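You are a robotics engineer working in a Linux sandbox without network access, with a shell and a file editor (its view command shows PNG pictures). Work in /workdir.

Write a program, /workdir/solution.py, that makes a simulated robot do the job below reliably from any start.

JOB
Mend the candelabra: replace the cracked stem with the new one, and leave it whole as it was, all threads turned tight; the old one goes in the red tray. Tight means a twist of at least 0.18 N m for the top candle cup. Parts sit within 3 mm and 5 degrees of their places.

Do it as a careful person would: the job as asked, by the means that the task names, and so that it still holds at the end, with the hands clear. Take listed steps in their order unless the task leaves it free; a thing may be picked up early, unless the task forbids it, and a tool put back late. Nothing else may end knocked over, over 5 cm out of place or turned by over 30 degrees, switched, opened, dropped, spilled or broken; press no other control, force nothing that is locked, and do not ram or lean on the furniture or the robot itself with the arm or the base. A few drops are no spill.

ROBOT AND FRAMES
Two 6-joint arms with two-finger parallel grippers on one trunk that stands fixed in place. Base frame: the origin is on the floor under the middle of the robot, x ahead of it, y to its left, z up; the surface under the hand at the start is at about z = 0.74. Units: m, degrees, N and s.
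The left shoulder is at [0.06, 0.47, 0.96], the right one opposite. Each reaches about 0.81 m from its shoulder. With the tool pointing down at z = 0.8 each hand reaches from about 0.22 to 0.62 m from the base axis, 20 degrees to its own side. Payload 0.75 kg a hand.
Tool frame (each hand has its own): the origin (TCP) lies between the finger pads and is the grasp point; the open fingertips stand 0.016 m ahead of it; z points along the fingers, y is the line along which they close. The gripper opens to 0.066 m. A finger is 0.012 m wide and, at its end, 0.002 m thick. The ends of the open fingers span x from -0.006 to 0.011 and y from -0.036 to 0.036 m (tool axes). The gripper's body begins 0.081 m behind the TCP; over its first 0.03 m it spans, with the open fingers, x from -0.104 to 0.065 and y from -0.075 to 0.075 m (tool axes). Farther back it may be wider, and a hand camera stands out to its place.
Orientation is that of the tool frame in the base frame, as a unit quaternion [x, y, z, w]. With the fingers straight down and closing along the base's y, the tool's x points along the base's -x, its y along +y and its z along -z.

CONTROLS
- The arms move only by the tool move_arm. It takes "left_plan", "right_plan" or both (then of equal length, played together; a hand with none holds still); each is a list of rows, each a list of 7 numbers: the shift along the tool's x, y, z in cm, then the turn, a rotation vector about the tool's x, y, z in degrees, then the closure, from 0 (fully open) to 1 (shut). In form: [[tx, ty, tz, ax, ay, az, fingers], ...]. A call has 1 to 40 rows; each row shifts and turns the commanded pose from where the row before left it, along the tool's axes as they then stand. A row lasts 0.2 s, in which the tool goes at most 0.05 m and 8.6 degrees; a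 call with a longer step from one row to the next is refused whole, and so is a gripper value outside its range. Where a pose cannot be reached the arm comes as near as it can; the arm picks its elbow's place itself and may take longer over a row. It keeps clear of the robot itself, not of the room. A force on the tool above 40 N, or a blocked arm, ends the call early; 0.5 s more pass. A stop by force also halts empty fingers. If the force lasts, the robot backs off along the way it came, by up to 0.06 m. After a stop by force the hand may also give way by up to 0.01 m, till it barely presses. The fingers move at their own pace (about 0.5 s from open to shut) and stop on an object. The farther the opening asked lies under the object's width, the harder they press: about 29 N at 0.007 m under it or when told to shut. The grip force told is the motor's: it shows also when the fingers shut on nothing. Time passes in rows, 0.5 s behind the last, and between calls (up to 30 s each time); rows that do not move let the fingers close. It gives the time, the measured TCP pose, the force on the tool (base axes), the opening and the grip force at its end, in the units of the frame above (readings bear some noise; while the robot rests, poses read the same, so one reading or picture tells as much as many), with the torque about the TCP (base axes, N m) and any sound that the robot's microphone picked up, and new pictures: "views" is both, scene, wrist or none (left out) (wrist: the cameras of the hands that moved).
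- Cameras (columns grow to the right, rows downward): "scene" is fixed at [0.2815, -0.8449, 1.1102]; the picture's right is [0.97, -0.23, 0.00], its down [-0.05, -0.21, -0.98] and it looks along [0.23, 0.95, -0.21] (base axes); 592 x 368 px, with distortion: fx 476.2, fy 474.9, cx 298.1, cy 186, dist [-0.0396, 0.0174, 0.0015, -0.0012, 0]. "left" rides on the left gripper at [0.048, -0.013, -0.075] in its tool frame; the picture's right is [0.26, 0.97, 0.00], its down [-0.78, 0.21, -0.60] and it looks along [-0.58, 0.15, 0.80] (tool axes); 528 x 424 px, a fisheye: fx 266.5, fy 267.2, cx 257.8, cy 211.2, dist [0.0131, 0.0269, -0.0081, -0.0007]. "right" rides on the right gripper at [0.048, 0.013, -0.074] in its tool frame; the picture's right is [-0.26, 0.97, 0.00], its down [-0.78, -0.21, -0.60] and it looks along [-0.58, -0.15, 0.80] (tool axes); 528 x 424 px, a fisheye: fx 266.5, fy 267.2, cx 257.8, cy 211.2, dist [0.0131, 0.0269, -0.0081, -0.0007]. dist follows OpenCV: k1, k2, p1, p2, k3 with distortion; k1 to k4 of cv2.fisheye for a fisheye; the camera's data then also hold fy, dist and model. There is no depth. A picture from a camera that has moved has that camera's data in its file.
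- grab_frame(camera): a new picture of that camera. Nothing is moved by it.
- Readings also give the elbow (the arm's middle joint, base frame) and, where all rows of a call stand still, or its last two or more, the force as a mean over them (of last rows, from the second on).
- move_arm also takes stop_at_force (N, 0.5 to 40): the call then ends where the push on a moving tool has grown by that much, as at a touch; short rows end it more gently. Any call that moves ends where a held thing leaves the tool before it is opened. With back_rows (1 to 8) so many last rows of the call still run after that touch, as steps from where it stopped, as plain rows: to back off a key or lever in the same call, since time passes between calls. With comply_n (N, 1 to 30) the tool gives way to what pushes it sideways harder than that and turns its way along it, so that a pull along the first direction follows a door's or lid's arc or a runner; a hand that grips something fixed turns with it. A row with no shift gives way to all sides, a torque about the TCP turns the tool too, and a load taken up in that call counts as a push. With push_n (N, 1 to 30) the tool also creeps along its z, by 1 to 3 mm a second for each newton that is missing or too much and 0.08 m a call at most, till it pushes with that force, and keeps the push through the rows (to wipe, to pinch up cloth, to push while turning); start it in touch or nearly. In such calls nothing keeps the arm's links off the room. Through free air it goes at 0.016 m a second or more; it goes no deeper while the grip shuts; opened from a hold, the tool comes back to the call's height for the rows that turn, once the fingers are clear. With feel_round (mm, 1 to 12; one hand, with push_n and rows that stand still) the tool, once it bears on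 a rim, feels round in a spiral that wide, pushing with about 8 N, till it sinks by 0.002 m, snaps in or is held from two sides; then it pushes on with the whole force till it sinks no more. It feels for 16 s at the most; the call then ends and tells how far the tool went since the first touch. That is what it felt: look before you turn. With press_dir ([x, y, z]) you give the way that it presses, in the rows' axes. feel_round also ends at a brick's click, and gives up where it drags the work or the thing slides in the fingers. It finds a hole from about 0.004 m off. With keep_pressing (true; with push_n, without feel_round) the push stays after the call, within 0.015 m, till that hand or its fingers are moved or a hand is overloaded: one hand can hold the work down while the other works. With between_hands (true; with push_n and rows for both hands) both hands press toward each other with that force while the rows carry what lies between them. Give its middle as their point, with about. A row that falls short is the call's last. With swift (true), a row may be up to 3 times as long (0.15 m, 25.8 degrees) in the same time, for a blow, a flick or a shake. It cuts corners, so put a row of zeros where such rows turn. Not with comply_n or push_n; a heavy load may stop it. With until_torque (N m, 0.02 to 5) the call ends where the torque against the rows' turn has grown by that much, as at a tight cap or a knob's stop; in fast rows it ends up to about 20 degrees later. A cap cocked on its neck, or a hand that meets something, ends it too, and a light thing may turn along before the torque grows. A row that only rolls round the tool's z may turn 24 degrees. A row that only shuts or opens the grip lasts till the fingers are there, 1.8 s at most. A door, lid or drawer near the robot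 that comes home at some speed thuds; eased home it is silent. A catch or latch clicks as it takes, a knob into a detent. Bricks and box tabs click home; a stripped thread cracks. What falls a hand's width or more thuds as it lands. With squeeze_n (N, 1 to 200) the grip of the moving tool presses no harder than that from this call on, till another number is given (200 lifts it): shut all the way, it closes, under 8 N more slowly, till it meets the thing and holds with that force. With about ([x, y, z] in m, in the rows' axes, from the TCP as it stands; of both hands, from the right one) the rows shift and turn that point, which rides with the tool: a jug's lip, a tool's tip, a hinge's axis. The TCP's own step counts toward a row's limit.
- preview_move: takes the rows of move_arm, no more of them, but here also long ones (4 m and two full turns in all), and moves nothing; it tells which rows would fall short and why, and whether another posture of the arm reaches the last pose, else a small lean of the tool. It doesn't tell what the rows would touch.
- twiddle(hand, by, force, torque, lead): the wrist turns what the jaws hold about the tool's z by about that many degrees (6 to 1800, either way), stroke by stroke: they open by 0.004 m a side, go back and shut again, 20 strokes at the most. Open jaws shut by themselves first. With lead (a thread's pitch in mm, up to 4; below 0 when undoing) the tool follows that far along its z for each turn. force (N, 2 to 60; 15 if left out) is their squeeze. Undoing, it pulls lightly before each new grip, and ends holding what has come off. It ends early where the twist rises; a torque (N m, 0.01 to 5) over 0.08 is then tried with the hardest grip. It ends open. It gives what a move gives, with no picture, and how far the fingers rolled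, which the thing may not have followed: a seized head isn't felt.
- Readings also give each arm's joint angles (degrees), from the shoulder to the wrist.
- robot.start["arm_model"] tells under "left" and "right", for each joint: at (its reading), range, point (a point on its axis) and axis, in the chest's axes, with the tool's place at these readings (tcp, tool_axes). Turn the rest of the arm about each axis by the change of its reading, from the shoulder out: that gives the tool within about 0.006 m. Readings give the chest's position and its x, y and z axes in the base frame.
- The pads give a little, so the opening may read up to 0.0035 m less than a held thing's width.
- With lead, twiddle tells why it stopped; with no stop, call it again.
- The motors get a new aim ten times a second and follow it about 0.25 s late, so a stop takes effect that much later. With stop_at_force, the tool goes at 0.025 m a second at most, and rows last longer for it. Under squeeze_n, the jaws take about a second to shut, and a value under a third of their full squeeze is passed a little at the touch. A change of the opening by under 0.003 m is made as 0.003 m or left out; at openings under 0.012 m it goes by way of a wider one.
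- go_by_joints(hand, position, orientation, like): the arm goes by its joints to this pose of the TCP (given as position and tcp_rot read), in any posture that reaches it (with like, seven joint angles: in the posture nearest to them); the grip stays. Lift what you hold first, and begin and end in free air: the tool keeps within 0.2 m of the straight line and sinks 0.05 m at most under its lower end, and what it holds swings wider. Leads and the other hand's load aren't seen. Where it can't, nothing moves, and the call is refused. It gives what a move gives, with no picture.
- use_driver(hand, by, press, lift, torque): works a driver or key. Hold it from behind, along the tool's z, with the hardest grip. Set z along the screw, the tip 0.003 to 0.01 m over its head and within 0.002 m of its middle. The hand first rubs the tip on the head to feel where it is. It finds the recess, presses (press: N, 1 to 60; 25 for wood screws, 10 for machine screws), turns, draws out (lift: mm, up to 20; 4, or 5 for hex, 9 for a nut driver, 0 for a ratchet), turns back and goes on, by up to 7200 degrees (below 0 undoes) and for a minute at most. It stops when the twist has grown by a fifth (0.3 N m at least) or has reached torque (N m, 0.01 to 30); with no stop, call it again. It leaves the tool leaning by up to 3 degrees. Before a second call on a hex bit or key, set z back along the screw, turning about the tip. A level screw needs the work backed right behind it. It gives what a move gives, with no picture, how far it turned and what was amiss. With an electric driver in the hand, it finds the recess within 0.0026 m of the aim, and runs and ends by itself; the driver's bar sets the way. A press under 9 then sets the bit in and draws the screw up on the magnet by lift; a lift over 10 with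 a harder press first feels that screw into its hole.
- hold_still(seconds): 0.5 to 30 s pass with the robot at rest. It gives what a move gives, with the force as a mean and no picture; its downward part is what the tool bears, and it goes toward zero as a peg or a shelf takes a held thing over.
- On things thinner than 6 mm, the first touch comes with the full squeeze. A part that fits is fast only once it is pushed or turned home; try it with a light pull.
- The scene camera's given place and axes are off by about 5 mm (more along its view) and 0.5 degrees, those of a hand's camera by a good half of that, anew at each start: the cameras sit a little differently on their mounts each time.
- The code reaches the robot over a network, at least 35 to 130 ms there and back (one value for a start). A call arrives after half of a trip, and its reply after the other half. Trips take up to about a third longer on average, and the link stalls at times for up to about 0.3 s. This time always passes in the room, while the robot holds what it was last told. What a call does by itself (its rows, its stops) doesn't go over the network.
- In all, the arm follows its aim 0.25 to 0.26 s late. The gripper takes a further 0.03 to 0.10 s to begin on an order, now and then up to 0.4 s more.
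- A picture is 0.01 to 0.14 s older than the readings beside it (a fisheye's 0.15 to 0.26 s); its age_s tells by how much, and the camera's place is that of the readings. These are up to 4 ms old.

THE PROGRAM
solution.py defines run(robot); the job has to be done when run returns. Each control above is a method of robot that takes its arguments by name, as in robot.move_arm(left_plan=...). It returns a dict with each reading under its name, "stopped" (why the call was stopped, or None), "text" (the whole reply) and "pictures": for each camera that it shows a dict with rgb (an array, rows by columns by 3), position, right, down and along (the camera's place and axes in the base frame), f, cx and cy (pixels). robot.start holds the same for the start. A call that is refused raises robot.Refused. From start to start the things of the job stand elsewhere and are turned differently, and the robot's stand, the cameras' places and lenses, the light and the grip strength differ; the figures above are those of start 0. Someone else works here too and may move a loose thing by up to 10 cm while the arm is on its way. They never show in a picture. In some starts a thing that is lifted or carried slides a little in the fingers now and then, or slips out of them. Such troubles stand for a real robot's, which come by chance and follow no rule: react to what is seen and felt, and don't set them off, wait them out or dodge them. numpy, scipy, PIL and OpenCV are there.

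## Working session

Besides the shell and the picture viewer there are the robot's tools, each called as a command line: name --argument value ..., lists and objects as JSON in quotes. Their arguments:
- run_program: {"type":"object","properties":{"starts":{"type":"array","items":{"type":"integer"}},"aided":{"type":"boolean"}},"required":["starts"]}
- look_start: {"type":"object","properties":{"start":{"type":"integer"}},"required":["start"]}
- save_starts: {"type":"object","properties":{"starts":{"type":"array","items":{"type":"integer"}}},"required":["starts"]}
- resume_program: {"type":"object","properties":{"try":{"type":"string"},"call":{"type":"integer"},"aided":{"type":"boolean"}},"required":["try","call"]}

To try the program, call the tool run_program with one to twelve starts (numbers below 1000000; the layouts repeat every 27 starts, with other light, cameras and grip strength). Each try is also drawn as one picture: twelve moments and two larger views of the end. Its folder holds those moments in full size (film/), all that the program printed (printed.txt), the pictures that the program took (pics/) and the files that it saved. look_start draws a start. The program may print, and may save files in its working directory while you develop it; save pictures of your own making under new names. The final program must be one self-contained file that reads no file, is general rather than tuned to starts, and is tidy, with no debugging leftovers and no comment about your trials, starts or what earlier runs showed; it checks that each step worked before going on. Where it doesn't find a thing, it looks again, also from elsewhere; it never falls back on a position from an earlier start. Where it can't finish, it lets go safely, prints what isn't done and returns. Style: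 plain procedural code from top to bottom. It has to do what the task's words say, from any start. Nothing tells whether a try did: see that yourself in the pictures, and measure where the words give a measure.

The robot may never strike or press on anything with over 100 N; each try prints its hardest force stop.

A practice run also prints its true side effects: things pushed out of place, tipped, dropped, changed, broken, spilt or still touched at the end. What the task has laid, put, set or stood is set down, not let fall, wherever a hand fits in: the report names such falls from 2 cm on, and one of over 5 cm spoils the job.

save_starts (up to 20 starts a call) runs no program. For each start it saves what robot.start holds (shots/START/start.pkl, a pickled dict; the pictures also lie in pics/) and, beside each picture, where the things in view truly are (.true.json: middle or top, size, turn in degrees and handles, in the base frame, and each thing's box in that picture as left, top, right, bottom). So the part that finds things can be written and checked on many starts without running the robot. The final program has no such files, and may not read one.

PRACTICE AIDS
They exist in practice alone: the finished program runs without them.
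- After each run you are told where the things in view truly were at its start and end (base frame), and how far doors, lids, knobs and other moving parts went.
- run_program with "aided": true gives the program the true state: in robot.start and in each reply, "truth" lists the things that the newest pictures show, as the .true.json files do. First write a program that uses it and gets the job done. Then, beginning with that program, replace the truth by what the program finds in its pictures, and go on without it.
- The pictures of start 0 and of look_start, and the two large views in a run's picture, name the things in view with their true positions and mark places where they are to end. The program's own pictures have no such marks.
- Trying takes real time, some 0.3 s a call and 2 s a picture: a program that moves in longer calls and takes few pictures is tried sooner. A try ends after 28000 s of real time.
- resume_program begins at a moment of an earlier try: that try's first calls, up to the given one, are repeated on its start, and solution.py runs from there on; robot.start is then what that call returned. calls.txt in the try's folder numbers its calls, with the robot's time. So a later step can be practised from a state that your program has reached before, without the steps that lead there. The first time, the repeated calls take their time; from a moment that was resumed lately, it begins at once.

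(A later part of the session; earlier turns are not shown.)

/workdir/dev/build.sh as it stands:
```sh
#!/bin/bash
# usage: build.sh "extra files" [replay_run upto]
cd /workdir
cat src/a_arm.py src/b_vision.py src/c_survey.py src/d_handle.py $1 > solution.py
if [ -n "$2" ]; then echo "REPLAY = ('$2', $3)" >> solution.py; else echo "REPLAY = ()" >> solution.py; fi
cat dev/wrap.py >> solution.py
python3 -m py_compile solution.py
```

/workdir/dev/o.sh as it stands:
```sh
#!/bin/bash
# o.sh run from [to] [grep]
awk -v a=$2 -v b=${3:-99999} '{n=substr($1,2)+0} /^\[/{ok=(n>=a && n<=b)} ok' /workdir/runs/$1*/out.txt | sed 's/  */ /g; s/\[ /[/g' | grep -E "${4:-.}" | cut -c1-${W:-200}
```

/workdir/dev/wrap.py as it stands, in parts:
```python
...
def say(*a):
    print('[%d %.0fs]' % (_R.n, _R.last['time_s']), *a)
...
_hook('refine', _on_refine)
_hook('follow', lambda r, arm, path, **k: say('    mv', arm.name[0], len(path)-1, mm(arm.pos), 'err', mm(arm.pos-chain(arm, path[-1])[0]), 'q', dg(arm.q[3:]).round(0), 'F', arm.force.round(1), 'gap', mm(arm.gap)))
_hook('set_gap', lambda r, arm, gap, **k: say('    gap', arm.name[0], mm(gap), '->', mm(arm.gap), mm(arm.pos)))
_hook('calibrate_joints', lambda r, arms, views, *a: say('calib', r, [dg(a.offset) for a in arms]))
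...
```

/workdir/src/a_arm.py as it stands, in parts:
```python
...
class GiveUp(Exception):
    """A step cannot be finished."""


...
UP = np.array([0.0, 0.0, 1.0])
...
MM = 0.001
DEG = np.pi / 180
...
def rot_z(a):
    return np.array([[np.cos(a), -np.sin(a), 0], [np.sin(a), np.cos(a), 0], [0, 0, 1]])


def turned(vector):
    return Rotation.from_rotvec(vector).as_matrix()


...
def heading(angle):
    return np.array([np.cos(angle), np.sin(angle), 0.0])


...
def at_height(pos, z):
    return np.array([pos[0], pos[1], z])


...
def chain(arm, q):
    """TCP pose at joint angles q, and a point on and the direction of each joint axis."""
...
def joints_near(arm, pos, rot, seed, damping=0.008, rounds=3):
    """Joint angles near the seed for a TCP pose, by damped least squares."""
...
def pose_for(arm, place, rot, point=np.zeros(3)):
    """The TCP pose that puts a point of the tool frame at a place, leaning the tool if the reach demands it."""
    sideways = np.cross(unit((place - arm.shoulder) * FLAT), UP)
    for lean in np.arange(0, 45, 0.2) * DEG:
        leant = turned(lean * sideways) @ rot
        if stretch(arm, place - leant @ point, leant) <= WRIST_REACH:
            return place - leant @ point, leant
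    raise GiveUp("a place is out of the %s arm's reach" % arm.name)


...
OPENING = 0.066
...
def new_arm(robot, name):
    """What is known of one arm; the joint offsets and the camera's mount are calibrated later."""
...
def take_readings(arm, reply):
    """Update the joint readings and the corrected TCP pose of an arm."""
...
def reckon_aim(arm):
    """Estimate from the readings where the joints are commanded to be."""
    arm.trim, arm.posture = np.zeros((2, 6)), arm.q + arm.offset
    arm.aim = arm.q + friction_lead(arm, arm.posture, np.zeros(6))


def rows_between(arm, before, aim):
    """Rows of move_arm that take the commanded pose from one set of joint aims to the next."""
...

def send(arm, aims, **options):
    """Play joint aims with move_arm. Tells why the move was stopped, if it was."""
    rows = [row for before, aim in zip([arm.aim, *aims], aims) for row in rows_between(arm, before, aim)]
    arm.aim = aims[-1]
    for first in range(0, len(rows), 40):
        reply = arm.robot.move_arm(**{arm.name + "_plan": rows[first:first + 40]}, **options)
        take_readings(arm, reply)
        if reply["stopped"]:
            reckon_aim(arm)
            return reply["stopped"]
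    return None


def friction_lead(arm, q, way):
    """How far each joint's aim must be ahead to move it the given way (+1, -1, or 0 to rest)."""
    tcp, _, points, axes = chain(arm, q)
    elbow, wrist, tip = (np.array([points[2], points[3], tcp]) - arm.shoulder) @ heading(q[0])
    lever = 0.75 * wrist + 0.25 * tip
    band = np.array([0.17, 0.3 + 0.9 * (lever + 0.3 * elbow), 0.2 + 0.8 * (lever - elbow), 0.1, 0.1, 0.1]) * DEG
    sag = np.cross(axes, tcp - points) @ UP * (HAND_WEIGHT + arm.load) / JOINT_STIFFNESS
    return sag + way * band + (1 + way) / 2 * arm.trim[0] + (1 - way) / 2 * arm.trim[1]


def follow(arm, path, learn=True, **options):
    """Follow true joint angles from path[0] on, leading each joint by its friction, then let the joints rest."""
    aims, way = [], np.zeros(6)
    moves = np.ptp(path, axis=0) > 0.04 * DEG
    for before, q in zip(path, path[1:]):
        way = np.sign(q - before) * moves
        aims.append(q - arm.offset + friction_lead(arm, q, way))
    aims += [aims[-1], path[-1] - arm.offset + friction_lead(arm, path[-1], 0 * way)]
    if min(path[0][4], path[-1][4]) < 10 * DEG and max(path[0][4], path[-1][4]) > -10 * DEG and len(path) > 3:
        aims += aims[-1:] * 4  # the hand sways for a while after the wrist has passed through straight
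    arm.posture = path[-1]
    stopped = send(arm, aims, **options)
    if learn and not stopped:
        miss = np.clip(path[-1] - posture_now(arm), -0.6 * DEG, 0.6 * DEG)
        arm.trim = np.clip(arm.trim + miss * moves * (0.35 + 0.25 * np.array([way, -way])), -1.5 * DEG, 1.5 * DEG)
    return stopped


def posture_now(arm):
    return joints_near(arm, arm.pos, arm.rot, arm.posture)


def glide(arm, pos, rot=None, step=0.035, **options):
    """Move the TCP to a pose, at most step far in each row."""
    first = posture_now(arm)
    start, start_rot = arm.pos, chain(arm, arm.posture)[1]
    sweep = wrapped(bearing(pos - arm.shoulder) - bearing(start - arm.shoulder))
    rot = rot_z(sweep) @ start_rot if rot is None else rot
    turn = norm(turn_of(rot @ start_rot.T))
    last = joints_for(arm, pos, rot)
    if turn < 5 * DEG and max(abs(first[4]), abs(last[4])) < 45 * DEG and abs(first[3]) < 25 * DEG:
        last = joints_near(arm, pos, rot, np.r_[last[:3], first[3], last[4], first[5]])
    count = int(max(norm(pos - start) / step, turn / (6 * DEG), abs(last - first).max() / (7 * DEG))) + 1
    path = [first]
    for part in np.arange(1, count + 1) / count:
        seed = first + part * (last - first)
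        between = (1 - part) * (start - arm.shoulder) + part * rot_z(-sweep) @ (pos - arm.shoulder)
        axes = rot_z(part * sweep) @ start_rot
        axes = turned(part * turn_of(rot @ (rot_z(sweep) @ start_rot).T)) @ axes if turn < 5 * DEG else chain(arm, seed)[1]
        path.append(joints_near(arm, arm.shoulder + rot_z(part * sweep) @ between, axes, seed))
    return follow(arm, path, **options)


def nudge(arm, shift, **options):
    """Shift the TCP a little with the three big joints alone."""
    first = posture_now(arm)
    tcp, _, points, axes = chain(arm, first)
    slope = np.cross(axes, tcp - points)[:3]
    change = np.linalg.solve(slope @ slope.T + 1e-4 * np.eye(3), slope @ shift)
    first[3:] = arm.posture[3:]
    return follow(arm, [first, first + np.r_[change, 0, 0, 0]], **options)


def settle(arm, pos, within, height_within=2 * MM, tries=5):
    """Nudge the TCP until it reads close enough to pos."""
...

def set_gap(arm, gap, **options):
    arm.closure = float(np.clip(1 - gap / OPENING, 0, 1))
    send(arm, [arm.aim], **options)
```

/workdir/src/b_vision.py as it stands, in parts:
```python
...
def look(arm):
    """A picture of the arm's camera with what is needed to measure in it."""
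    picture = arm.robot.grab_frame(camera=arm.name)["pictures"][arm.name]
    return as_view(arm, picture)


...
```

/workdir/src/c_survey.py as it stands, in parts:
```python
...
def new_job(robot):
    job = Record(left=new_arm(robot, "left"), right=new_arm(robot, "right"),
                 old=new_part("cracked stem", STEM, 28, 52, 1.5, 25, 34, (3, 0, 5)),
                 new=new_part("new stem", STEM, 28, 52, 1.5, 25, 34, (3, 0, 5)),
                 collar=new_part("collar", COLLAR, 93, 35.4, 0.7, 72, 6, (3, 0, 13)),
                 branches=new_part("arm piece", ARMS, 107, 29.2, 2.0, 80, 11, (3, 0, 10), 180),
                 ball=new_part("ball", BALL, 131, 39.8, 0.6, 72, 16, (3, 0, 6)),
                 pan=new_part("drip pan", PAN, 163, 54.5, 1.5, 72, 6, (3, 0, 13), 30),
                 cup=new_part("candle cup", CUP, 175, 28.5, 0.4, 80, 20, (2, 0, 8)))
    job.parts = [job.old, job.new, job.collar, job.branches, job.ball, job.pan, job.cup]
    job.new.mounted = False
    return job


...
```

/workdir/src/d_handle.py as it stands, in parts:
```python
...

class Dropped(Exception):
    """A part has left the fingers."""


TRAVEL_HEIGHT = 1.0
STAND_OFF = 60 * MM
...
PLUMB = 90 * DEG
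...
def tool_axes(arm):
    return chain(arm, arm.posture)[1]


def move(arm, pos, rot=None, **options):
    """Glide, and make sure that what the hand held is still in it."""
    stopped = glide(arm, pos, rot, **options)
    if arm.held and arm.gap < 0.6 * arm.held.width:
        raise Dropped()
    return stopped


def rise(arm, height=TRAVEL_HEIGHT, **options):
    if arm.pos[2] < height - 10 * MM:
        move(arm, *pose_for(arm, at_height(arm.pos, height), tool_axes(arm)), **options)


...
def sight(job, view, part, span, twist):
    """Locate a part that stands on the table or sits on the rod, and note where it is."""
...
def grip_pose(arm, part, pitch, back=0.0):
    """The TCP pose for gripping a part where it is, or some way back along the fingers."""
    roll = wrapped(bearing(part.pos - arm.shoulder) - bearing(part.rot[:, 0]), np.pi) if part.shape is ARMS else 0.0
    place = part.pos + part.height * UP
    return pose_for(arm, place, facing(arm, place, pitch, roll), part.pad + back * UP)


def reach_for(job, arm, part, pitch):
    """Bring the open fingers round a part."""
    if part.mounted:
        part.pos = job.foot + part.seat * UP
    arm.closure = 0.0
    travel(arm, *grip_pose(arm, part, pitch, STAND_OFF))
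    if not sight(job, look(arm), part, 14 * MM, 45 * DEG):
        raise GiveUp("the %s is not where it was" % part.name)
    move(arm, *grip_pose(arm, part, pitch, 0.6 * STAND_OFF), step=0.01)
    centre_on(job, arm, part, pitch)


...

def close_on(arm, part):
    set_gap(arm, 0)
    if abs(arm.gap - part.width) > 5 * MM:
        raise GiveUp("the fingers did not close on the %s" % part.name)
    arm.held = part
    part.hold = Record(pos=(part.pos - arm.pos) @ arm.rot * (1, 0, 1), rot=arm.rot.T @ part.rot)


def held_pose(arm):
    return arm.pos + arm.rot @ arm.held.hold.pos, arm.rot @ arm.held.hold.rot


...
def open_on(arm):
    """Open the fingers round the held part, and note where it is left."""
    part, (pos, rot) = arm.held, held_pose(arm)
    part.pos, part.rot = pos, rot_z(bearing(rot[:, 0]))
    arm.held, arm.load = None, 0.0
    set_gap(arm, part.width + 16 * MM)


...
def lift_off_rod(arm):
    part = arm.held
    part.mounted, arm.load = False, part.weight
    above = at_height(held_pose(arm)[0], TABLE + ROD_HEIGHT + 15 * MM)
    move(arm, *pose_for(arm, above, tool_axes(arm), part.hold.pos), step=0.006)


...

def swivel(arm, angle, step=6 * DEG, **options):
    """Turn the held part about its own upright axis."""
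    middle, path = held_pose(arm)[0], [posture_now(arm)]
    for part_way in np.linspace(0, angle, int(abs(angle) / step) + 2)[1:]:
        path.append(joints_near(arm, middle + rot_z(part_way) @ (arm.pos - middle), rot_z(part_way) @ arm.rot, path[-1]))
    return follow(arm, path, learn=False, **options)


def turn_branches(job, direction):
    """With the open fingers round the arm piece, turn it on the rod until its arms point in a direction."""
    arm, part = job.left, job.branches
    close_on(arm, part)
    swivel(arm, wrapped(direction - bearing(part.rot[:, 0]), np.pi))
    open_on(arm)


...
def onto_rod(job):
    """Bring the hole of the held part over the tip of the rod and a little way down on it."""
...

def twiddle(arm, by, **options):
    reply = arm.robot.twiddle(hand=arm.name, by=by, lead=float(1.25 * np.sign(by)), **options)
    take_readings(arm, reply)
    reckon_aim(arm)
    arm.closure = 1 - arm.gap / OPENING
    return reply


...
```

```bash
cd /workdir && cat > dev/t7.py <<'E'
import pickle, sys, glob
exec(open('src/a_arm.py').read())
np.set_printoptions(suppress=True, precision=2, linewidth=200)
L=pickle.load(open(glob.glob('/workdir/runs/%s*/log.pkl'%sys.argv[1])[0],'rb'))
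arm=new_arm(Record(start=L[0][2]),'left'); S=[0,1,2,4]
for i in range(1,int(sys.argv[3])+1):
    n,k,r=L[i]
    if 'left_position' not in r: continue
    q0=arm.q.copy(); take_readings(arm,r)
    if 'left_plan' not in k or 'aim' not in r or i<int(sys.argv[2]): continue
    P,R=chain(arm,r['aim'])[:2]; A=[r['aim']]
    for row in k['left_plan'][::-1][:3]:
        R=R@turned(np.array(row[3:6])*DEG).T; P=P-R@np.array(row[:3])/100; A.append(joints_near(arm,P,R,A[-1],1e-4,6))
    print(i,len(k['left_plan']),'q',(arm.q[[1,2]]/DEG).round(0),'lead aim',(A[min(1,len(A)-1)]-q0)[S]/DEG,'rest aim',(A[0]-q0)[S]/DEG,'got',(arm.q-q0)[S]/DEG)
E
python3 dev/t7.py 015 25 38; python3 dev/t7.py 014 100 135
```

```text
25 3 q [39. 43.] lead aim [-0.2  -1.7  -1.74  0.41] rest aim [-0.08 -1.03 -1.05  0.29] got [-0.07 -0.04 -0.26  0.06]
27 5 q [40. 44.] lead aim [-0.11  2.03 -1.62 -0.79] rest aim [ 0.01  1.3  -0.88 -0.63] got [-0.03  1.46  0.84 -1.5 ]
28 7 q [44. 43.] lead aim [ 0.05  4.55 -2.98 -0.36] rest aim [ 0.05  3.65 -2.1  -0.35] got [-0.03  4.2  -1.4  -0.86]
30 3 q [44. 45.] lead aim [ 0.03 -1.7   0.77  0.56] rest aim [ 0.03 -0.78 -0.07  0.56] got [ 0.03  0.05  1.88 -0.23]
31 3 q [44. 44.] lead aim [-0.   -2.01 -2.61  0.79] rest aim [-0.   -1.03 -1.92  0.79] got [-0.02 -0.05 -0.78  0.3 ]
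32 3 q [44. 43.] lead aim [ 0.03 -1.96 -2.23  0.49] rest aim [ 0.03 -0.91 -1.51  0.49] got [ 0.03 -0.07 -0.43  0.19]
34 17 q [44. 42.] lead aim [ 0.24 -0.87 -1.24  0.2 ] rest aim [ 0.07 -0.87 -0.8   0.1 ] got [ 0.17 -0.06 -1.43  0.93]
36 3 q [45. 42.] lead aim [-0.26  0.58  0.16 -1.04] rest aim [-0.12 -0.3  -0.13 -1.04] got [-0.09  0.76  0.16 -0.41]
37 3 q [45. 42.] lead aim [-0.02 -2.15  0.39 -0.63] rest aim [-0.02 -1.32  0.1  -0.63] got [-0.03  0.02  0.23 -0.35]
38 3 q [45. 43.] lead aim [ 0.   -2.62  0.65 -0.28] rest aim [ 0.   -1.69  0.33 -0.28] got [ 0.02 -0.26  0.3   0.34]
100 4 q [28. 67.] lead aim [-0.06  0.8   4.19 -4.08] rest aim [ 0.06  0.05  3.54 -4.  ] got [ 0.04  0.42  3.62 -3.78]
102 5 q [32. 64.] lead aim [-0.61  4.14 -3.44 -1.5 ] rest aim [-0.5   3.39 -2.86 -1.37] got [-0.55  3.63 -2.91 -0.93]
103 7 q [36. 64.] lead aim [-0.03  4.21 -0.41 -4.54] rest aim [ 0.07  3.42  0.17 -4.33] got [ 0.08  3.86 -0.06 -3.86]
105 3 q [36. 64.] lead aim [-0.19  0.85 -0.87 -0.55] rest aim [-0.08  0.09 -0.32 -0.55] got [-0.05  0.4  -0.29 -0.1 ]
106 1 q [36. 64.] lead aim [-0.03 -0.3  -0.03 -0.46] rest aim [-0.03 -0.3  -0.03 -0.46] got [-0.01 -0.   -0.01 -0.  ]
107 8 q [36. 59.] lead aim [ 0.19 -2.4  -5.06  5.57] rest aim [ 0.08 -1.64 -4.47  5.3 ] got [ 0.11 -0.47 -4.74  5.56]
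109 4 q [35. 51.] lead aim [ 0.01 -0.31 -8.32  8.  ] rest aim [ 0.01 -1.23 -7.77  7.71] got [ 0.   -0.25 -7.84  8.15]
110 13 q [33. 56.] lead aim [35.36 -4.45  5.02 -2.99] rest aim [35.26 -3.66  4.46 -2.74] got [35.68 -2.26  4.31 -2.58]
111 11 q [40. 76.] lead aim [ -0.57   7.59  19.85 -27.68] rest aim [ -0.56   6.63  19.3  -27.48] got [ -0.47   7.22  19.91 -27.5 ]
113 6 q [46. 77.] lead aim [-0.07  6.55  0.41 -8.07] rest aim [-0.05  5.51  0.8  -7.94] got [-0.59  6.13  1.08 -7.59]
114 8 q [48. 76.] lead aim [ 0.88  1.9  -0.85 -1.9 ] rest aim [ 0.74  0.82 -0.42 -1.72] got [ 0.15  1.28 -0.23 -1.66]
115 1 q [48. 76.] lead aim [ 0.59 -0.46 -0.19 -0.07] rest aim [ 0.59 -0.46 -0.19 -0.07] got [ 0.35 -0.   -0.01 -0.  ]
116 6 q [40. 81.] lead aim [-0.3  -8.8   4.5   3.14] rest aim [-0.16 -7.73  4.06  2.97] got [-0.2  -7.41  4.74  2.67]
118 8 q [28. 62.] lead aim [ -0.13 -13.2  -19.75  31.4 ] rest aim [  0.02 -12.25 -19.41  31.09] got [  0.17 -11.98 -18.76  30.92]
119 12 q [28. 62.] lead aim [-34.85  -0.46  -0.44   1.42] rest aim [-34.65  -0.46  -0.44   1.06] got [-34.85  -0.07  -0.32   1.37]
120 5 q [29. 70.] lead aim [ 0.13  1.57  8.16 -9.66] rest aim [ 0.28  0.7   7.75 -9.38] got [ 0.19  0.95  7.84 -9.19]
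122 5 q [33. 67.] lead aim [-0.57  4.68 -3.34 -1.58] rest aim [-0.43  3.74 -2.84 -1.28] got [-0.39  4.09 -2.68 -1.01]
123 7 q [38. 67.] lead aim [-0.25  4.68 -1.17 -4.08] rest aim [-0.08  3.71 -0.71 -3.74] got [-0.03  4.23 -0.64 -3.35]
125 3 q [38. 66.] lead aim [-0.32  0.78 -0.81 -0.46] rest aim [-0.13 -0.16 -0.39 -0.46] got [-0.06  0.25 -0.2  -0.14]
126 1 q [38. 66.] lead aim [-0.07 -0.42 -0.2  -0.33] rest aim [-0.07 -0.42 -0.2  -0.33] got [ 0.   -0.01 -0.02 -0.  ]
127 14 q [36. 58.] lead aim [ 0.23 -3.9  -9.25 11.26] rest aim [ 0.02 -2.96 -8.83 10.87] got [ 0.09 -2.23 -8.88 11.42]
129 4 q [35. 51.] lead aim [-0.03  0.22 -7.36  6.75] rest aim [-0.03 -0.8  -7.    6.43] got [ 0.03 -0.16 -6.89  6.88]
130 8 q [45. 32.] lead aim [ 20.07   9.89 -17.57   6.9 ] rest aim [ 19.88   8.87 -17.22   6.61] got [ 20.04   9.66 -18.44   7.81]
131 11 q [48. 60.] lead aim [ -0.37   3.24  28.12 -31.15] rest aim [ -0.2    2.26  27.92 -31.01] got [ -0.22   2.86  27.81 -30.53]
133 7 q [54. 61.] lead aim [ 0.2   6.11  1.26 -6.78] rest aim [ 0.06  5.12  1.07 -6.67] got [ 0.14  5.65  1.35 -6.36]
134 6 q [55. 61.] lead aim [ 0.04  1.77 -0.54 -1.51] rest aim [-0.09  0.75 -0.44 -1.45] got [ 0.01  1.05 -0.49 -0.7 ]
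135 1 q [55. 61.] lead aim [-0.1  -0.29  0.05 -0.76] rest aim [-0.1  -0.29  0.05 -0.76] got [-0.01  0.03  0.01 -0.65]
```

```bash
cd /workdir && cat > dev/t8.py <<'E'
import pickle, sys, glob
import matplotlib; matplotlib.use('Agg')
E
python3 dev/t8.py; cat > dev/t8.py <<'E'
import pickle, sys, glob
exec(open('src/a_arm.py').read())
np.set_printoptions(suppress=True, precision=2, linewidth=200)
SK={'014':list(range(24,91))+[95,114,134],'011':range(45,200),'015':range(33,99)}
rows=[]
for ri,run in enumerate(sys.argv[1:]):
  L=pickle.load(open(glob.glob('/workdir/runs/%s*/log.pkl'%run)[0],'rb'))
  for nm in ('left','right'):
    arm=new_arm(Record(start=L[0][2]),nm); P,R=chain(arm,arm.aim)[:2]
    for i,(n,k,r) in enumerate(L):
        if nm+'_plan' not in k: continue
        if r['stopped']: break
        C=[]
        for row in k[nm+'_plan']:
            P=P+R@np.array(row[:3])/100; R=R@turned(np.array(row[3:6])*DEG)
            if any(row[:6]): C.append((P,R))
        q0=arm.q.copy(); take_readings(arm,r)
        if i in SK.get(run,()) or len(C)<2 or abs(arm.q[4])<20*DEG: continue
        lead=joints_near(arm,*C[-2],arm.q,1e-4,6); rest=joints_near(arm,*C[-1],arm.q,1e-4,6)
        tcp,_,pts,ax=chain(arm,arm.q); e,w,t=(np.array([pts[2],pts[3],tcp])-arm.shoulder)@heading(arm.q[0])
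        for j in range(6):
            s=np.sign(arm.q[j]-q0[j])
            if abs(arm.q[j]-q0[j])>0.6*DEG and s==np.sign(lead[j]-rest[j]) and abs(arm.force[2])<4 and (arm.gap>.06 or j==0): rows.append((2*ri+(nm=='right'),j,s,(lead[j]-arm.q[j])/DEG,e,w,t))
A=np.array(rows)
for j in range(5):
    B=A[A[:,1]==j]; s,y,e,w,t=B[:,2:].T
    F={0:[s],1:[s,s*(.75*w+.25*t+.3*e),t],2:[s,s*(.75*w+.25*t-e),t-e],3:[s],4:[s,s*(t-w),t-w]}[j]
    X=np.array(F).T; c=np.linalg.lstsq(X,y,rcond=None)[0]; r=y-X@c
    print(j,len(B),c,'rms',r.std().round(2),'per run',np.array([np.mean((r*s)[B[:,0]==k]) for k in np.unique(B[:,0])]))
    if j==1:
        lv=.75*w+.25*t+.3*e
        for lo in np.arange(.2,.66,.05): print('  ',round(lo,2),[(np.round(np.mean(y[m]),2),np.round(np.std(y[m]),2),m.sum()) if m.sum() else None for m in ((lv>lo)&(lv<lo+.05)&(s==k) for k in (1,-1))])
E
python3 dev/t8.py 011 013_start27 013_start30 013_start43 013_start44 014 015 | sed 's/np.float64//g; s/np.int64//g'
```

```text
0 54 [0.04] rms 0.13 per run [-0.05 -0.04  0.03  0.03 -0.04  0.1   0.06  0.04  0.03 -0.17 -0.02  0.02  0.01 -0.04]
1 77 [ 0.03  1.6  -1.52] rms 0.18 per run [ 0.02  0.11  0.02  0.11 -0.1   0.05 -0.09 -0.17 -0.01 -0.02 -0.01  0.03  0.02  0.  ]
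   0.2 [((0.07), (0.0), (1)), ((-0.78), (0.15), (7))]
   0.25 [((0.12), (0.02), (3)), ((-1.08), (0.14), (7))]
   0.3 [None, ((-1.1), (0.14), (15))]
   0.35 [((-0.04), (0.17), (11)), ((-1.29), (0.1), (7))]
   0.4 [((-0.1), (0.08), (3)), ((-1.55), (0.13), (6))]
   0.45 [None, None]
   0.5 [((0.01), (0.09), (2)), None]
   0.55 [((0.03), (0.06), (6)), ((-1.72), (0.11), (2))]
   0.6 [((0.15), (0.28), (6)), None]
   0.65 [((0.55), (0.0), (1)), None]
2 81 [ 0.26  0.89 -1.65] rms 0.38 per run [ 0.1   0.09  0.06 -0.09  0.04 -0.    0.13 -0.04  0.01 -0.05 -0.11  0.02  0.1  -0.14]
3 29 [0.02] rms 0.25 per run [ 0.08  0.17 -0.25  0.11  0.18 -0.21 -0.11  0.21 -0.01 -0.14 -0.44  0.08]
4 76 [-0.03  2.17 -0.48] rms 0.25 per run [-0.07  0.08  0.11 -0.14  0.05  0.06  0.18 -0.17 -0.04 -0.24  0.06  0.06 -0.12 -0.04]Traceback (most recent call last):
  File "/workdir/dev/t8.py", line 2, in <module>
    import matplotlib; matplotlib.use('Agg')
    ^^^^^^^^^^^^^^^^^
ModuleNotFoundError: No module named 'matplotlib'
```

```bash
cd /workdir && python3 - <<'E'
p='src/a_arm.py'; s=open(p).read()
s=s.replace('''    """A step cannot be finished."""
''','''    """The job cannot be finished."""


class Setback(Exception):
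    """A step went wrong and may be tried again."""
''')
s=s.replace("np.array([0.17, 0.3 + 0.9 * (lever + 0.3 * elbow), 0.2 + 0.8 * (lever - elbow), 0.1, 0.1, 0.1]) * DEG",
 "np.array([0.14, 1.7 * lever + 0.5 * elbow, 0.24 + 0.9 * (lever - elbow), 0.08, 0.05 + 1.7 * abs(tip - wrist), 0.1]) * DEG")
a=s.index("def send("); b=s.index("def friction_lead")
s=s[:a]+'''def send(arm, aims, **options):
    """Play joint aims with move_arm, and make sure that the arm got through with what it holds."""
    rows = [row for before, aim in zip([arm.aim, *aims], aims) for row in rows_between(arm, before, aim)]
    arm.aim = aims[-1]
    for first in range(0, len(rows), 40):
        reply = arm.robot.move_arm(**{arm.name + "_plan": rows[first:first + 40]}, **options)
        take_readings(arm, reply)
        if reply["stopped"]:
            reckon_aim(arm)
            raise Setback("the %s arm was stopped: %s" % (arm.name, reply["stopped"]))
    if arm.held and arm.gap < 0.6 * arm.held.width:
        raise Setback("the %s slipped out" % arm.held.name)


'''+s[b:]
s=s.replace('''    stopped = send(arm, aims, **options)
    if learn and not stopped:''','''    send(arm, aims)
    if learn:''').replace('''1.5 * DEG)
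    return stopped
''','''1.5 * DEG)
''')
s=s.replace("def follow(arm, path, learn=True, **options):","def follow(arm, path, learn=True):")
s=s.replace("def glide(arm, pos, rot=None, step=0.035, **options):","def glide(arm, pos, rot, step=0.035, learn=True):")
s=s.replace("    rot = rot_z(sweep) @ start_rot if rot is None else rot\n","")
s=s.replace("    return follow(arm, path, **options)","    follow(arm, path, learn)")
s=s.replace("def nudge(arm, shift, **options):","def nudge(arm, shift, learn=True):").replace("    return follow(arm, [first, first + np.r_[change, 0, 0, 0]], **options)","    follow(arm, [first, first + np.r_[change, 0, 0, 0]], learn)")
s=s.replace('''def set_gap(arm, gap, **options):
    arm.closure = float(np.clip(1 - gap / OPENING, 0, 1))
    send(arm, [arm.aim], **options)''','''def set_gap(arm, gap, squeeze=200):
    arm.closure = float(np.clip(1 - gap / OPENING, 0, 1))
    send(arm, [arm.aim], squeeze_n=squeeze)''')
open(p,'w').write(s)
p='src/c_survey.py'; s=open(p).read()
s=s.replace("2.0, 80, 11,","2.0, 74, 11,").replace("0.4, 80, 20, (2, 0, 8)","0.4, 72, 19, (0, 0, 8)")
open(p,'w').write(s)
p='src/d_handle.py'; s=open(p).read()
s=s.replace('''class Dropped(Exception):
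    """A part has left the fingers."""


''','')
a=s.index("def move("); b=s.index("def rise(")
s=s[:a]+s[b:]
s=s.replace(" move(arm"," glide(arm")
s=s.replace("def rise(arm, height=TRAVEL_HEIGHT, **options):","def rise(arm, height=TRAVEL_HEIGHT):").replace("tool_axes(arm)), **options)","tool_axes(arm)))")
s=s.replace('''        glide(arm, *pose_for(arm, at_height(pos, max(pos[2], TRAVEL_HEIGHT)), rot))
    glide(arm, pos, rot, step=0.02)''','''        glide(arm, *pose_for(arm, at_height(pos, max(pos[2], TRAVEL_HEIGHT)), rot))
        if pos[2] > TRAVEL_HEIGHT - 12 * MM:
            return
    glide(arm, pos, rot, step=0.02)''')
s=s.replace("raise Dropped()",'raise Setback("the %s does not sit right in the fingers" % part.name)').replace("raise GiveUp","raise Setback")
s=s.replace('''def close_on(arm, part):
    set_gap(arm, 0)''','''def close_on(arm, part, squeeze=200):
    set_gap(arm, 0, squeeze)''')
a=s.index("def swivel("); b=s.index("def turn_branches")
s=s[:a]+'''def swivel(arm, angle, sink=0.0):
    """Turn the held part about its own upright axis."""
    middle, path = held_pose(arm)[0], [posture_now(arm)]
    for share in np.linspace(0, 1, int(abs(angle) / (6 * DEG)) + 2)[1:]:
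        turn = rot_z(share * angle)
        path.append(joints_near(arm, middle + turn @ (arm.pos - middle) - share * sink * UP, turn @ arm.rot, path[-1]))
    follow(arm, path, learn=False)


'''+s[b:]
a=s.index("def twiddle(")
s=s[:a]+'''STROKE = 315 * DEG
LIGHT_SQUEEZE = 7


def roll_to(arm, angle):
    """Turn the wrist alone."""
    turn = np.eye(6)[5] * (angle - arm.posture[5])
    count = int(abs(turn[5]) / (23 * DEG)) + 1
    arm.posture = arm.posture + turn
    send(arm, [arm.aim + turn * (k + 1) / count for k in range(count)])


def stroke(job, way):
    """Turn the cup through one stroke of the wrist, with so light a grip that the candelabra is not rocked."""
    arm, cup = job.left, job.cup
    roll_to(arm, -way * STROKE / 2)
    centre_on(job, arm, cup, 3 * MM)
    close_on(arm, cup, LIGHT_SQUEEZE)
    roll_to(arm, way * STROKE / 2)


def comes_up(arm):
    """Try with a light pull whether the held cup is off its thread."""
    start, rot = arm.pos, tool_axes(arm)
    glide(arm, *pose_for(arm, start + 16 * MM * UP, rot), step=0.004, learn=False)
    if arm.pos[2] > start[2] + 7 * MM and arm.force[2] > -7:
        return True
    glide(arm, start, rot, step=0.004, learn=False)
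    return False


def unscrew(job):
    arm, cup = job.left, job.cup
    reach_for(job, arm, cup, PLUMB)
    close_on(arm, cup)
    swivel(arm, 35 * DEG)
    for count in range(1, 14):
        open_on(arm)
        stroke(job, -1)
        if count >= 8 and comes_up(arm):
            set_gap(arm, 0)
            return lift_off_rod(arm)
    raise GiveUp("the candle cup does not come off")


def screw_on(job):
    arm, cup = job.left, job.cup
    onto_rod(job)
    swivel(arm, -60 * DEG, 2 * MM)
    cup.mounted = True
    open_on(arm)
    glide(arm, *grip_pose(arm, cup, PLUMB))
    for count in range(1, 10):
        stroke(job, 1)
        open_on(arm)
'''
a=s.index("    centre_on(job, arm, part, pitch)"); b=s.index("def close_on")
s=s[:a]+'''    glide(arm, *grip_pose(arm, part, pitch, 1 * MM), step=0.008)
    centre_on(job, arm, part, 1.5 * MM)


def centre_on(job, arm, part, height_within):
    if not sight(job, look(arm), part, 7 * MM, 5 * DEG):
        raise Setback("the %s is not between the fingers" % part.name)
    settle(arm, part.pos + part.height * UP - arm.rot @ part.pad, 1.2 * MM, height_within, tries=3)


'''+s[b:]
open(p,'w').write(s)
p='dev/wrap.py'; s=open(p).read()
s=s.replace("lambda r, arm, path, **k: say('    mv'","lambda r, arm, path, *a, **k: say('    mv'").replace("lambda r, arm, gap, **k:","lambda r, arm, gap, *a, **k:")
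open(p,'w').write(s)
E
dev/build.sh dev/m1.py
```

```text
(no output)
```

run_program --starts '[29]' --aided true

```text
start 29: the program ran to its end; ended at 333 s after 183 calls; force stops 0; side effects: none; picture: runs/016_start29/film.png
truly, at the start (base frame, m): candelabra foot middle [0.449, 0.038, 0.833], turned -14.0 degrees; new stem middle [0.484, 0.286, 0.773], turned -74.0 degrees; brass collar middle [0.449, 0.038, 0.84], turned -14.0 degrees; brass arm piece middle [0.449, 0.038, 0.87], turned -14.0 degrees; white china ball middle [0.449, 0.038, 0.887], turned -14.0 degrees; brass drip pan middle [0.449, 0.038, 0.909], turned -14.0 degrees; top candle cup middle [0.449, 0.038, 0.933], turned -14.0 degrees; cracked stem middle [0.449, 0.038, 0.8], turned -14.0 degrees; scrap tray top [0.521, -0.115, 0.744], turned -91.0 degrees; red tray middle [0.521, -0.115, 0.754], turned -91.0 degrees; cedar block middle [0.295, -0.385, 0.779], turned -73.0 degrees; brush middle [0.37, -0.385, 0.784], turned -88.0 degrees; folded grey shorts middle [0.336, -0.382, 0.763], turned -89.0 degrees; folded black shorts middle [0.323, -0.392, 0.747], turned -91.0 degrees
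truly, at the end (base frame, m): candelabra foot middle [0.453, 0.032, 0.833], turned -2.0 degrees; new stem middle [0.484, 0.286, 0.773], turned -74.0 degrees; brass collar middle [0.377, 0.255, 0.747], turned 11.0 degrees; brass arm piece middle [0.542, 0.152, 0.763], turned -36.0 degrees; white china ball middle [0.299, 0.292, 0.756], turned 9.0 degrees; top candle cup middle [0.281, 0.211, 0.758], turned -157.0 degrees; cracked stem middle [0.453, 0.031, 0.801], turned -2.0 degrees; scrap tray top [0.521, -0.115, 0.744], turned -91.0 degrees; red tray middle [0.521, -0.115, 0.754], turned -91.0 degrees; brush middle [0.37, -0.385, 0.784], turned -88.0 degrees; folded grey shorts middle [0.336, -0.382, 0.763], turned -89.0 degrees; cedar block middle [0.295, -0.385, 0.779], turned -73.0 degrees; green t-shirt middle [0.57, -0.351, 0.776], its own corners (two of the hem, then the upper outer ends) [[0.491, -0.355, 0.745], [0.563, -0.347, 0.745], [0.619, -0.449, 0.745], [0.515, -0.274, 0.745]], the middle of its top edge [0.654, -0.374, 0.749], 21% lying open; folded black shorts middle [0.323, -0.392, 0.747], turned -91.0 degrees; white tray middle [0.567, -0.36, 0.765], turned -90.0 degrees; candelabra leaflet middle [0.779, -0.175, 0.873], turned -90.0 degrees
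_to_lookout(left, *LOOKOUTS['left'][1])
    ~~~~^^^^^^^^^^^^^^^^^^^^^^^^^^^^^^^^^^^
  File "solution.py", line 1001, in take
    reach_for(job, arm, part, pitch)
    ~~~~~~~~~^^^^^^^^^^^^^^^^^^^^^^^
  File "solution.py", line 942, in reach_for
    centre_on(job, arm, part, 1.5 * MM)
    ~~~~~~~~~^^^^^^^^^^^^^^^^^^^^^^^^^^
  File "solution.py", line 947, in centre_on
    raise Setback("the %s is not between the fingers" % part.name)
<run_path>.Setback: the cracked stem is not between the fingers
 real 478 s cpu 25
```

```bash
cd /workdir; W=110 dev/o.sh 016 24 108 'TRUTH|roll -|mv' | sed 's/; collar.*; pan/; pan/; s/ q \[[^]]*\]//' | cut -c1-100; W=150 dev/o.sh 016 135 | sed 's/ q \[[^]]*\]//'
```

```text
[24 53s] mv l 8 [434.6 46.2 996. ] err [0.1 -0.3 -4. ] F [3.9 -4.4 1.6] gap 66.1
[26 55s] mv l 2 [437.8 42.7 973.6] err [0.7 -0.8 -5.6] F [4.6 -6.1 0.8] gap 66.1
[27 56s] mv l 4 [439.7 40.2 946. ] err [-0.7 0.6 1.4] F [-2.8 3.3 -1.6] gap 66.1
[29 58s] mv l 1 [439.3 40.4 944.5] err [-0. 0.1 0.9] F [-0.8 0.5 -0.3] gap 66.1
[31 61s] mv l 6 [438. 39.2 946.3] err [-0.9 -1. -0. ] F [-2.6 2.6 0.2] gap 28.0
[34 64s] TRUTH foot 449 37 833 y-14 t0; collar 449 37 840 y-14 t0; piece 449 37 870 y-14 t0; ball 44
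[35 66s] mv l 1 [441.1 38.9 942.4] err [-0.8 0.5 -0.2] F [0.3 1.1 -0.4] gap 45.1
[36 67s] mv l 1 [443.1 36.5 940.1] err [0.2 -0.4 -2.6] F [4.6 -4.1 0.4] gap 45.1
[37 68s] mv l 1 [442. 38. 937.1] err [-0.4 0.6 -5.5] F [4.3 -5.6 0.6] gap 45.1
[39 73s] roll -158.68 lag -0.51 [442.5 37.5 936.7] F [5.2 -6. 0. ] Tz -0.02 gap 27.7
[42 78s] TRUTH foot 449 38 833 y-14 t0; collar 449 38 840 y-14 t0; piece 449 38 870 y-14 t0; ball 44
[43 79s] mv l 1 [441.5 38.6 942. ] err [-0.4 0.2 -0.8] F [1.6 -3.2 0.4] gap 44.5
[45 84s] roll -158.61 lag -0.59 [442.6 37.4 943.9] F [6.7 -7.1 4.6] Tz -0.06 gap 29.1
[48 89s] TRUTH foot 449 38 833 y-13 t0; collar 449 38 840 y-13 t0; piece 449 38 870 y-13 t0; ball 44
[49 90s] mv l 1 [442.9 37.8 946.3] err [-0.5 0.2 2.3] F [-1.4 -0.5 -0.1] gap 44.2
[51 95s] roll -158.75 lag -0.45 [442.4 38.3 945. ] F [1.6 -1. 2. ] Tz -0.06 gap 29.4
[54 100s] TRUTH cup 449 38 936 y-115 t0
[55 101s] mv l 1 [443.4 37.7 943.3] err [0. 0.2 -3.8] F [5.6 -6.8 1.4] gap 44.2
[56 102s] mv l 1 [442.2 38.7 951.1] err [-0.3 0.1 4.2] F [-4.7 5.5 -1.7] gap 44.2
[57 103s] mv l 1 [445.3 35.7 947.9] err [0.8 -1.1 0.8] F [4.5 -4.4 0.4] gap 44.2
[59 108s] roll -158.48 lag -0.72 [442.3 34.2 948.4] F [-2.6 2.5 -0.3] Tz -0.03 gap 24.1
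[62 113s] TRUTH foot 453 31 833 y-2 t0; collar 453 31 840 y-2 t0; piece 453 31 870 y-2 t0; ball 453 
[63 114s] mv l 1 [445.1 32. 950.7] err [-1. -0.3 0.6] F [3.4 -4. 1.4] gap 44.2
[65 120s] roll -158.5 lag -0.7 [445.5 32.4 953.2] F [0.6 -1.4 -0.7] Tz 0.01 gap 29.4
[68 124s] TRUTH foot 453 32 833 y-2 t0; cup 453 32 938 y108 t0
[70 129s] roll -158.81 lag -0.38 [445.1 32.5 950. ] F [-5.3 5.2 -5.9] Tz -0.02 gap 29.1
[73 133s] TRUTH cup 453 32 939 y72 t0
[74 135s] mv l 1 [447.2 31.6 950.4] err [0.2 -0.6 1.2] F [3.9 -3.1 2.1] gap 44.0
[76 140s] roll -158.84 lag -0.36 [446. 32. 951.5] F [0.9 -1.5 0.7] Tz 0.01 gap 29.1
[79 144s] TRUTH cup 453 31 940 y36 t0
[81 150s] roll -159.23 lag 0.04 [445.2 30.8 950.4] F [-1.2 0. -1.4] Tz 0.0 gap 28.3
[82 152s] mv l 5 [445.3 31.6 961.3] err [0.1 0.8 -5.1] F [1.1 -2.6 -1.3] gap 28.3
[84 154s] mv l 2 [446.8 29.6 972.4] err [0.9 -1.6 3.8] F [4.9 -5.3 1.5] gap 27.7
[85 155s] mv l 1 [446.4 30.7 999.6] err [-0.4 1.1 -0.4] F [-2.8 2.7 -2.9] gap 27.7
[86 162s] mv l 27 [276.9 208.7 998.8] err [0.5 0.3 -1.2] F [-0.7 0.2 -2.5] gap 27.7
[87 164s] mv l 8 [275.2 209.8 839.4] err [-1.1 1.5 0.5] F [-1.6 0.5 -1.5] gap 27.7
[88 164s] TRUTH pan 453 31 909 y-2 t0; cup 281 210 831 y-157 t3
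[89 166s] mv l 5 [274.8 210.7 778.5] err [0. -0.2 0.3] F [0.3 0.4 -0.7] gap 27.7
[90 168s] mv l 5 [274.2 211.7 766.9] err [-0.6 0.8 0.7] F [-2. 2.5 1.5] gap 27.7
[92 171s] mv l 4 [279.2 206.7 811.1] err [1.6 -1.2 -0.6] F [0.8 -2. -1. ] gap 44.5
[93 173s] mv l 6 [279.2 206.2 1000.2] err [0.1 -0.6 0.2] F [0.7 -0.5 -0.8] gap 65.5
[94 175s] mv l 7 [436.6 45. 1001.1] err [1.4 -1.3 1.1] F [-0.3 0.6 -1. ] gap 65.5
[95 177s] mv l 2 [435.5 45.9 975.9] err [0.3 -0.4 -2. ] F [0.1 0.2 -0.5] gap 65.5
[96 177s] TRUTH cup 281 211 758 y-157 t0
[97 178s] mv l 2 [436.1 41.3 957.3] err [-0.6 -0.6 -0.7] F [0.6 -1.2 -0.4] gap 65.5
[98 180s] mv l 5 [444.3 32.9 925.4] err [0.5 -0.9 0.7] F [3. -4.1 0.4] gap 65.5
[100 181s] mv l 1 [442.8 34.4 922.7] err [-0.5 0.1 -0.5] F [2. -2.3 0.5] gap 65.5
[102 185s] mv l 6 [444.1 33.3 967.1] err [1.7 -1.8 8.7] F [3.8 -4.2 0.2] gap 53.5
[103 186s] mv l 2 [444.1 34.7 1005. ] err [-0. 1.4 5. ] F [1.4 -1.4 0.6] gap 53.5
[104 190s] mv l 11 [354.5 359.5 1003.3] err [2.3 -1.5 3.3] F [1.2 -0.9 -0.7] gap 53.5
[105 192s] mv l 9 [352.9 362.5 830.3] err [0.7 1.5 1.8] F [-1. -0.4 -0.7] gap 53.5
[106 192s] TRUTH pan 363 361 817 y26 t0
[107 195s] mv l 5 [352.5 361. 768.6] err [-0.1 -0.1 0.5] F [-0.1 -0.3 -0.8] gap 53.5
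[108 198s] mv l 5 [355.2 361.4 759.5] err [2.7 0.4 3.4] F [-4.6 2.2 11.9] gap 53.2
[135 249s] fit#91 l brass17 [448.1 32. 844.2] tilt [-0.4 -0.8] yaw 180 sc 0.59 sup 0.49 n 310
[136 250s] mv l 1 [451.5 31.3 865.4] err [-0.4 -0.8 0.1] F [2.9 -3.1 -0.6] gap 65.8
[137 252s] mv l 1 [451.6 31.1 865.2] err [-0.3 -0.9 -0.1] F [6.3 -5.8 1. ] gap 65.8
[138 253s] mv l 1 [450.7 32.3 863.4] err [-0.9 -0.1 -1.9] F [4.6 -2.8 -0.3] gap 65.8
[139 254s] gap l 0 -> 29.7 [450.6 32.3 863.5]
[140 256s] mv l 8 [449.7 29.3 863.6] err [-0.7 -0.8 0.1] F [7.8 -6.8 3.9] gap 29.7
[141 257s] gap l 45.2 -> 45.6 [449.6 29.5 862. ]
[142 259s] mv l 5 [436.2 45. 925.7] err [-1. 0.7 1.1] F [0.3 -0.1 -1.3] gap 65.5
[143 259s] TRUTH piece 453 32 870 y-50 t0
[143 259s] fit#92 l brass17 [446.5 33.5 842.1] tilt [-0.9 -0.5] yaw 131 sc 0.64 sup 0.56 n 227
[144 264s] mv l 3 [439.2 40.7 899.5] err [-0.8 -0.1 1.4] F [1.1 -0.4 -0.4] gap 65.5
[145 266s] mv l 5 [446.8 31.9 867.3] err [0.3 -1.6 2.7] F [0.5 -0.9 -0.7] gap 65.5
[146 266s] fit#93 l brass17 [447.3 32.2 842.7] tilt [-0.4 -0. ] yaw 131 sc 0.53 sup 0.42 n 322
[147 268s] mv l 1 [447.2 33.2 865.3] err [-0.6 0.5 1.2] F [-3.4 3.2 -0.5] gap 65.5
[148 269s] gap l 0 -> 29.4 [446. 32.2 865. ]
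[149 273s] mv l 17 [446.8 31.6 969. ] err [0.9 -0.7 6.7] F [-0.9 0.6 -4. ] gap 29.4
[150 274s] mv l 2 [446.9 32. 1008.2] err [0.1 0.4 8.2] F [0.3 -0.2 -2.6] gap 29.4
[151 276s] mv l 5 [534.9 152.4 1003.5] err [0.6 1.9 3.5] F [-2.8 2.7 -4.5] gap 29.4
[152 279s] mv l 9 [534.5 151. 835.8] err [0.2 0.5 3.5] F [-2. 1. -2.6] gap 29.4
[153 279s] TRUTH piece 541 151 841 y-36 t0; stem 453 31 801 y-2 t0
[153 279s] fit#94 l brass17 [534.3 149.7 813.4] tilt [0.2 0.2] yaw 141 sc 0.57 sup 0.37 n 390
[153 279s] HOLD [5.6 -1.1 21.6] pitch 73.9 side 0.1
[154 282s] mv l 5 [535.6 149.2 773.6] err [0.4 -2. 1.2] F [0.6 -1.4 -2.8] gap 29.4
[155 284s] mv l 5 [535.7 151. 761. ] err [0.6 -0.2 0.7] F [-0.9 0.6 -3.4] gap 29.4
[156 285s] gap l 45.2 -> 45.4 [535.5 151.2 761.2]
[157 287s] mv l 4 [524.3 159. 798.6] err [-0.8 1. -5.8] F [2.1 0.1 -1. ] gap 45.4
[157 287s] STEP off collar
[158 289s] mv l 6 [522.6 161. 1000. ] err [-1.7 2. -0. ] F [-5.2 3.5 -1.7] gap 65.5
[159 291s] mv l 5 [432.3 46.5 990.6] err [-1.9 -0.5 -9.4] F [-0.3 0.1 -1.4] gap 65.5
[160 293s] mv l 5 [434.2 46.1 905.1] err [-0. -0.9 -2.7] F [2.4 -2.7 0.1] gap 65.5
[161 293s] TRUTH piece 542 152 763 y-36 t0
[161 293s] fit#95 l brass1 [444.9 32.6 832.8] tilt [0.4 -0.3] yaw -0 sc 0.79 sup 1.00 n 70
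[162 294s] mv l 2 [437.9 42.1 887.2] err [1.1 0.3 0.9] F [-0.8 0.7 -0.1] gap 65.5
[163 296s] mv l 5 [443.6 35. 851.3] err [-0.3 1.2 -1.8] F [-2.3 2.1 -0.8] gap 65.5
[164 296s] fit#96 l brass1 [445.1 31.9 832.2] tilt [0.8 -0.1] yaw -0 sc 0.78 sup 0.77 n 100
[165 298s] mv l 1 [444.3 34.4 850.8] err [-0.3 1.4 -0.7] F [-2.8 3.7 -0.4] gap 65.5
[166 299s] mv l 1 [444.6 33.6 850.3] err [-0.2 0.7 -1.3] F [-1.9 2.6 -0.5] gap 65.5
[167 300s] gap l 0 -> 33.9 [445.1 33.1 850.6]
[168 304s] mv l 18 [445.2 33.2 958.9] err [0.1 0.2 0.5] F [0.9 -0.3 -1.8] gap 33.9
[169 306s] mv l 2 [445.6 33.1 1004.7] err [0.4 -0.2 4.7] F [1.7 -2. 0.1] gap 33.9
[170 308s] mv l 9 [370.8 254.6 1001.2] err [1.5 -0.9 1.2] F [3.2 -3.3 0.3] gap 33.9
[171 311s] mv l 9 [369. 254.7 831.1] err [-0.3 -0.8 2.7] F [-0.1 -0.2 -0.1] gap 33.9
[172 311s] TRUTH collar 378 253 819 y11 t2
[172 311s] fit#97 l brass1 [371.3 253.2 810. ] tilt [1.2 -1.1] yaw 14 sc 0.76 sup 0.89 n 75
[172 311s] HOLD [4. 0.1 20.9] pitch 70.2 side -0.2
[173 314s] mv l 5 [368.8 256.9 771.2] err [1.6 0.1 0.3] F [0.1 -0.2 -1.4] gap 33.9
[174 317s] mv l 5 [367.4 257. 759.2] err [0.2 0.2 0.2] F [0.7 -0.7 -0.4] gap 33.9
[175 318s] gap l 51.4 -> 51.0 [367.4 257. 759.2]
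[176 320s] mv l 4 [353.7 268.1 798.5] err [-1.1 2.2 -3. ] F [0.6 0.2 -1.8] gap 51.0
[176 320s] STEP off stem
[177 322s] mv l 6 [351.3 269.3 999. ] err [-2.4 1.2 -1. ] F [-0.7 1.5 -0.5] gap 65.8
[178 326s] mv l 10 [407.8 74.5 1004.1] err [0.8 -0.7 4.1] F [0.3 -0.1 0.3] gap 65.8
[179 330s] mv l 9 [407.5 75.9 829.9] err [0.5 0.7 -0.8] F [-0.5 0.8 -0.4] gap 65.8
[180 330s] TRUTH collar 377 255 747 y11 t0
[180 330s] fit#98 l blue1 [445.1 32.5 766.3] tilt [-0. 0.4] yaw -1 sc 0.48 sup 0.75 n 118
[181 331s] mv l 3 [421.6 60.4 819.2] err [0.3 1. -1.2] F [0.4 0.3 0.7] gap 65.8
[182 333s] mv l 5 [441.4 36.5 802.3] err [-1. 0.8 -3.3] F [-0.8 0.1 0. ] gap 65.8
[183 333s] fit#99 l blue1 [445.2 32.5 766.6] tilt [0.2 -0.1] yaw 2 sc 0.42 sup 0.60 n 178
```

```bash
cd /workdir && dev/o.sh 016 24 134 fit; python3 dev/fits.py 016 3 0.8 91 93 94 96 98 99
```

```text
[25 53s] fit#73 l brass3 [441.1 38.9 916.7] tilt [-0.6 -0.2] yaw -0 sc 0.69 sup 0.73 n 109
[28 56s] fit#74 l brass3 [440.7 39.3 916.7] tilt [-0.8 0.7] yaw -1 sc 0.64 sup 0.90 n 152
[34 64s] fit#75 l brass3 [442.7 37.9 915.6] tilt [-1.8 -0.4] yaw 33 sc 0.78 sup 0.68 n 168
[42 78s] fit#76 l brass3 [442.8 38.1 915.9] tilt [-0.4 1. ] yaw -11 sc 0.66 sup 0.61 n 174
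[48 89s] fit#77 l brass3 [443.6 37.6 917. ] tilt [-1.9 -0.2] yaw -56 sc 0.74 sup 0.74 n 170
[54 100s] fit#78 l brass3 [444.5 37.5 920.1] tilt [1. 0.1] yaw -101 sc 0.70 sup 0.75 n 170
[62 113s] fit#79 l brass3 [447. 32. 923.1] tilt [1. -0.5] yaw -147 sc 0.76 sup 0.76 n 167
[68 124s] fit#80 l brass3 [448.1 31.6 922.4] tilt [0.8 -0.4] yaw 168 sc 0.75 sup 0.85 n 156
[73 133s] fit#81 l brass3 [448.5 31.1 922.3] tilt [0.7 -0.2] yaw 123 sc 0.77 sup 0.80 n 162
[79 144s] fit#82 l brass3 [448.3 31.6 925.2] tilt [1.1 -0.4] yaw 79 sc 0.75 sup 0.83 n 161
[88 164s] fit#83 l brass3 [274.6 209.9 811.1] tilt [2.1 -1.6] yaw -125 sc 0.58 sup 0.62 n 139
[96 177s] fit#84 l brass1 [444.8 32.7 904.5] tilt [0.7 -0.1] yaw -2 sc 0.84 sup 0.96 n 115
[99 180s] fit#85 l brass1 [444.6 32.9 904.2] tilt [1.2 -0.5] yaw -2 sc 0.86 sup 0.88 n 161
[106 192s] fit#86 l brass1 [355. 361.7 812.2] tilt [1.3 0. ] yaw 26 sc 0.91 sup 1.00 n 127
[114 209s] fit#87 l white1 [444.3 32.7 872.6] tilt [0.1 -0. ] yaw -0 sc 0.68 sup 0.91 n 81
[117 212s] fit#88 l white1 [444.7 32.2 871.1] tilt [0.2 0.1] yaw -1 sc 0.56 sup 0.91 n 117
[124 226s] fit#89 l white1 [292.1 294.3 812.6] tilt [-0.2 1.1] yaw 9 sc 0.62 sup 0.92 n 116
[132 242s] fit#90 l brass17 [444.3 28.7 844. ] tilt [-0. 0.2] yaw 180 sc 0.53 sup 0.49 n 262
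```

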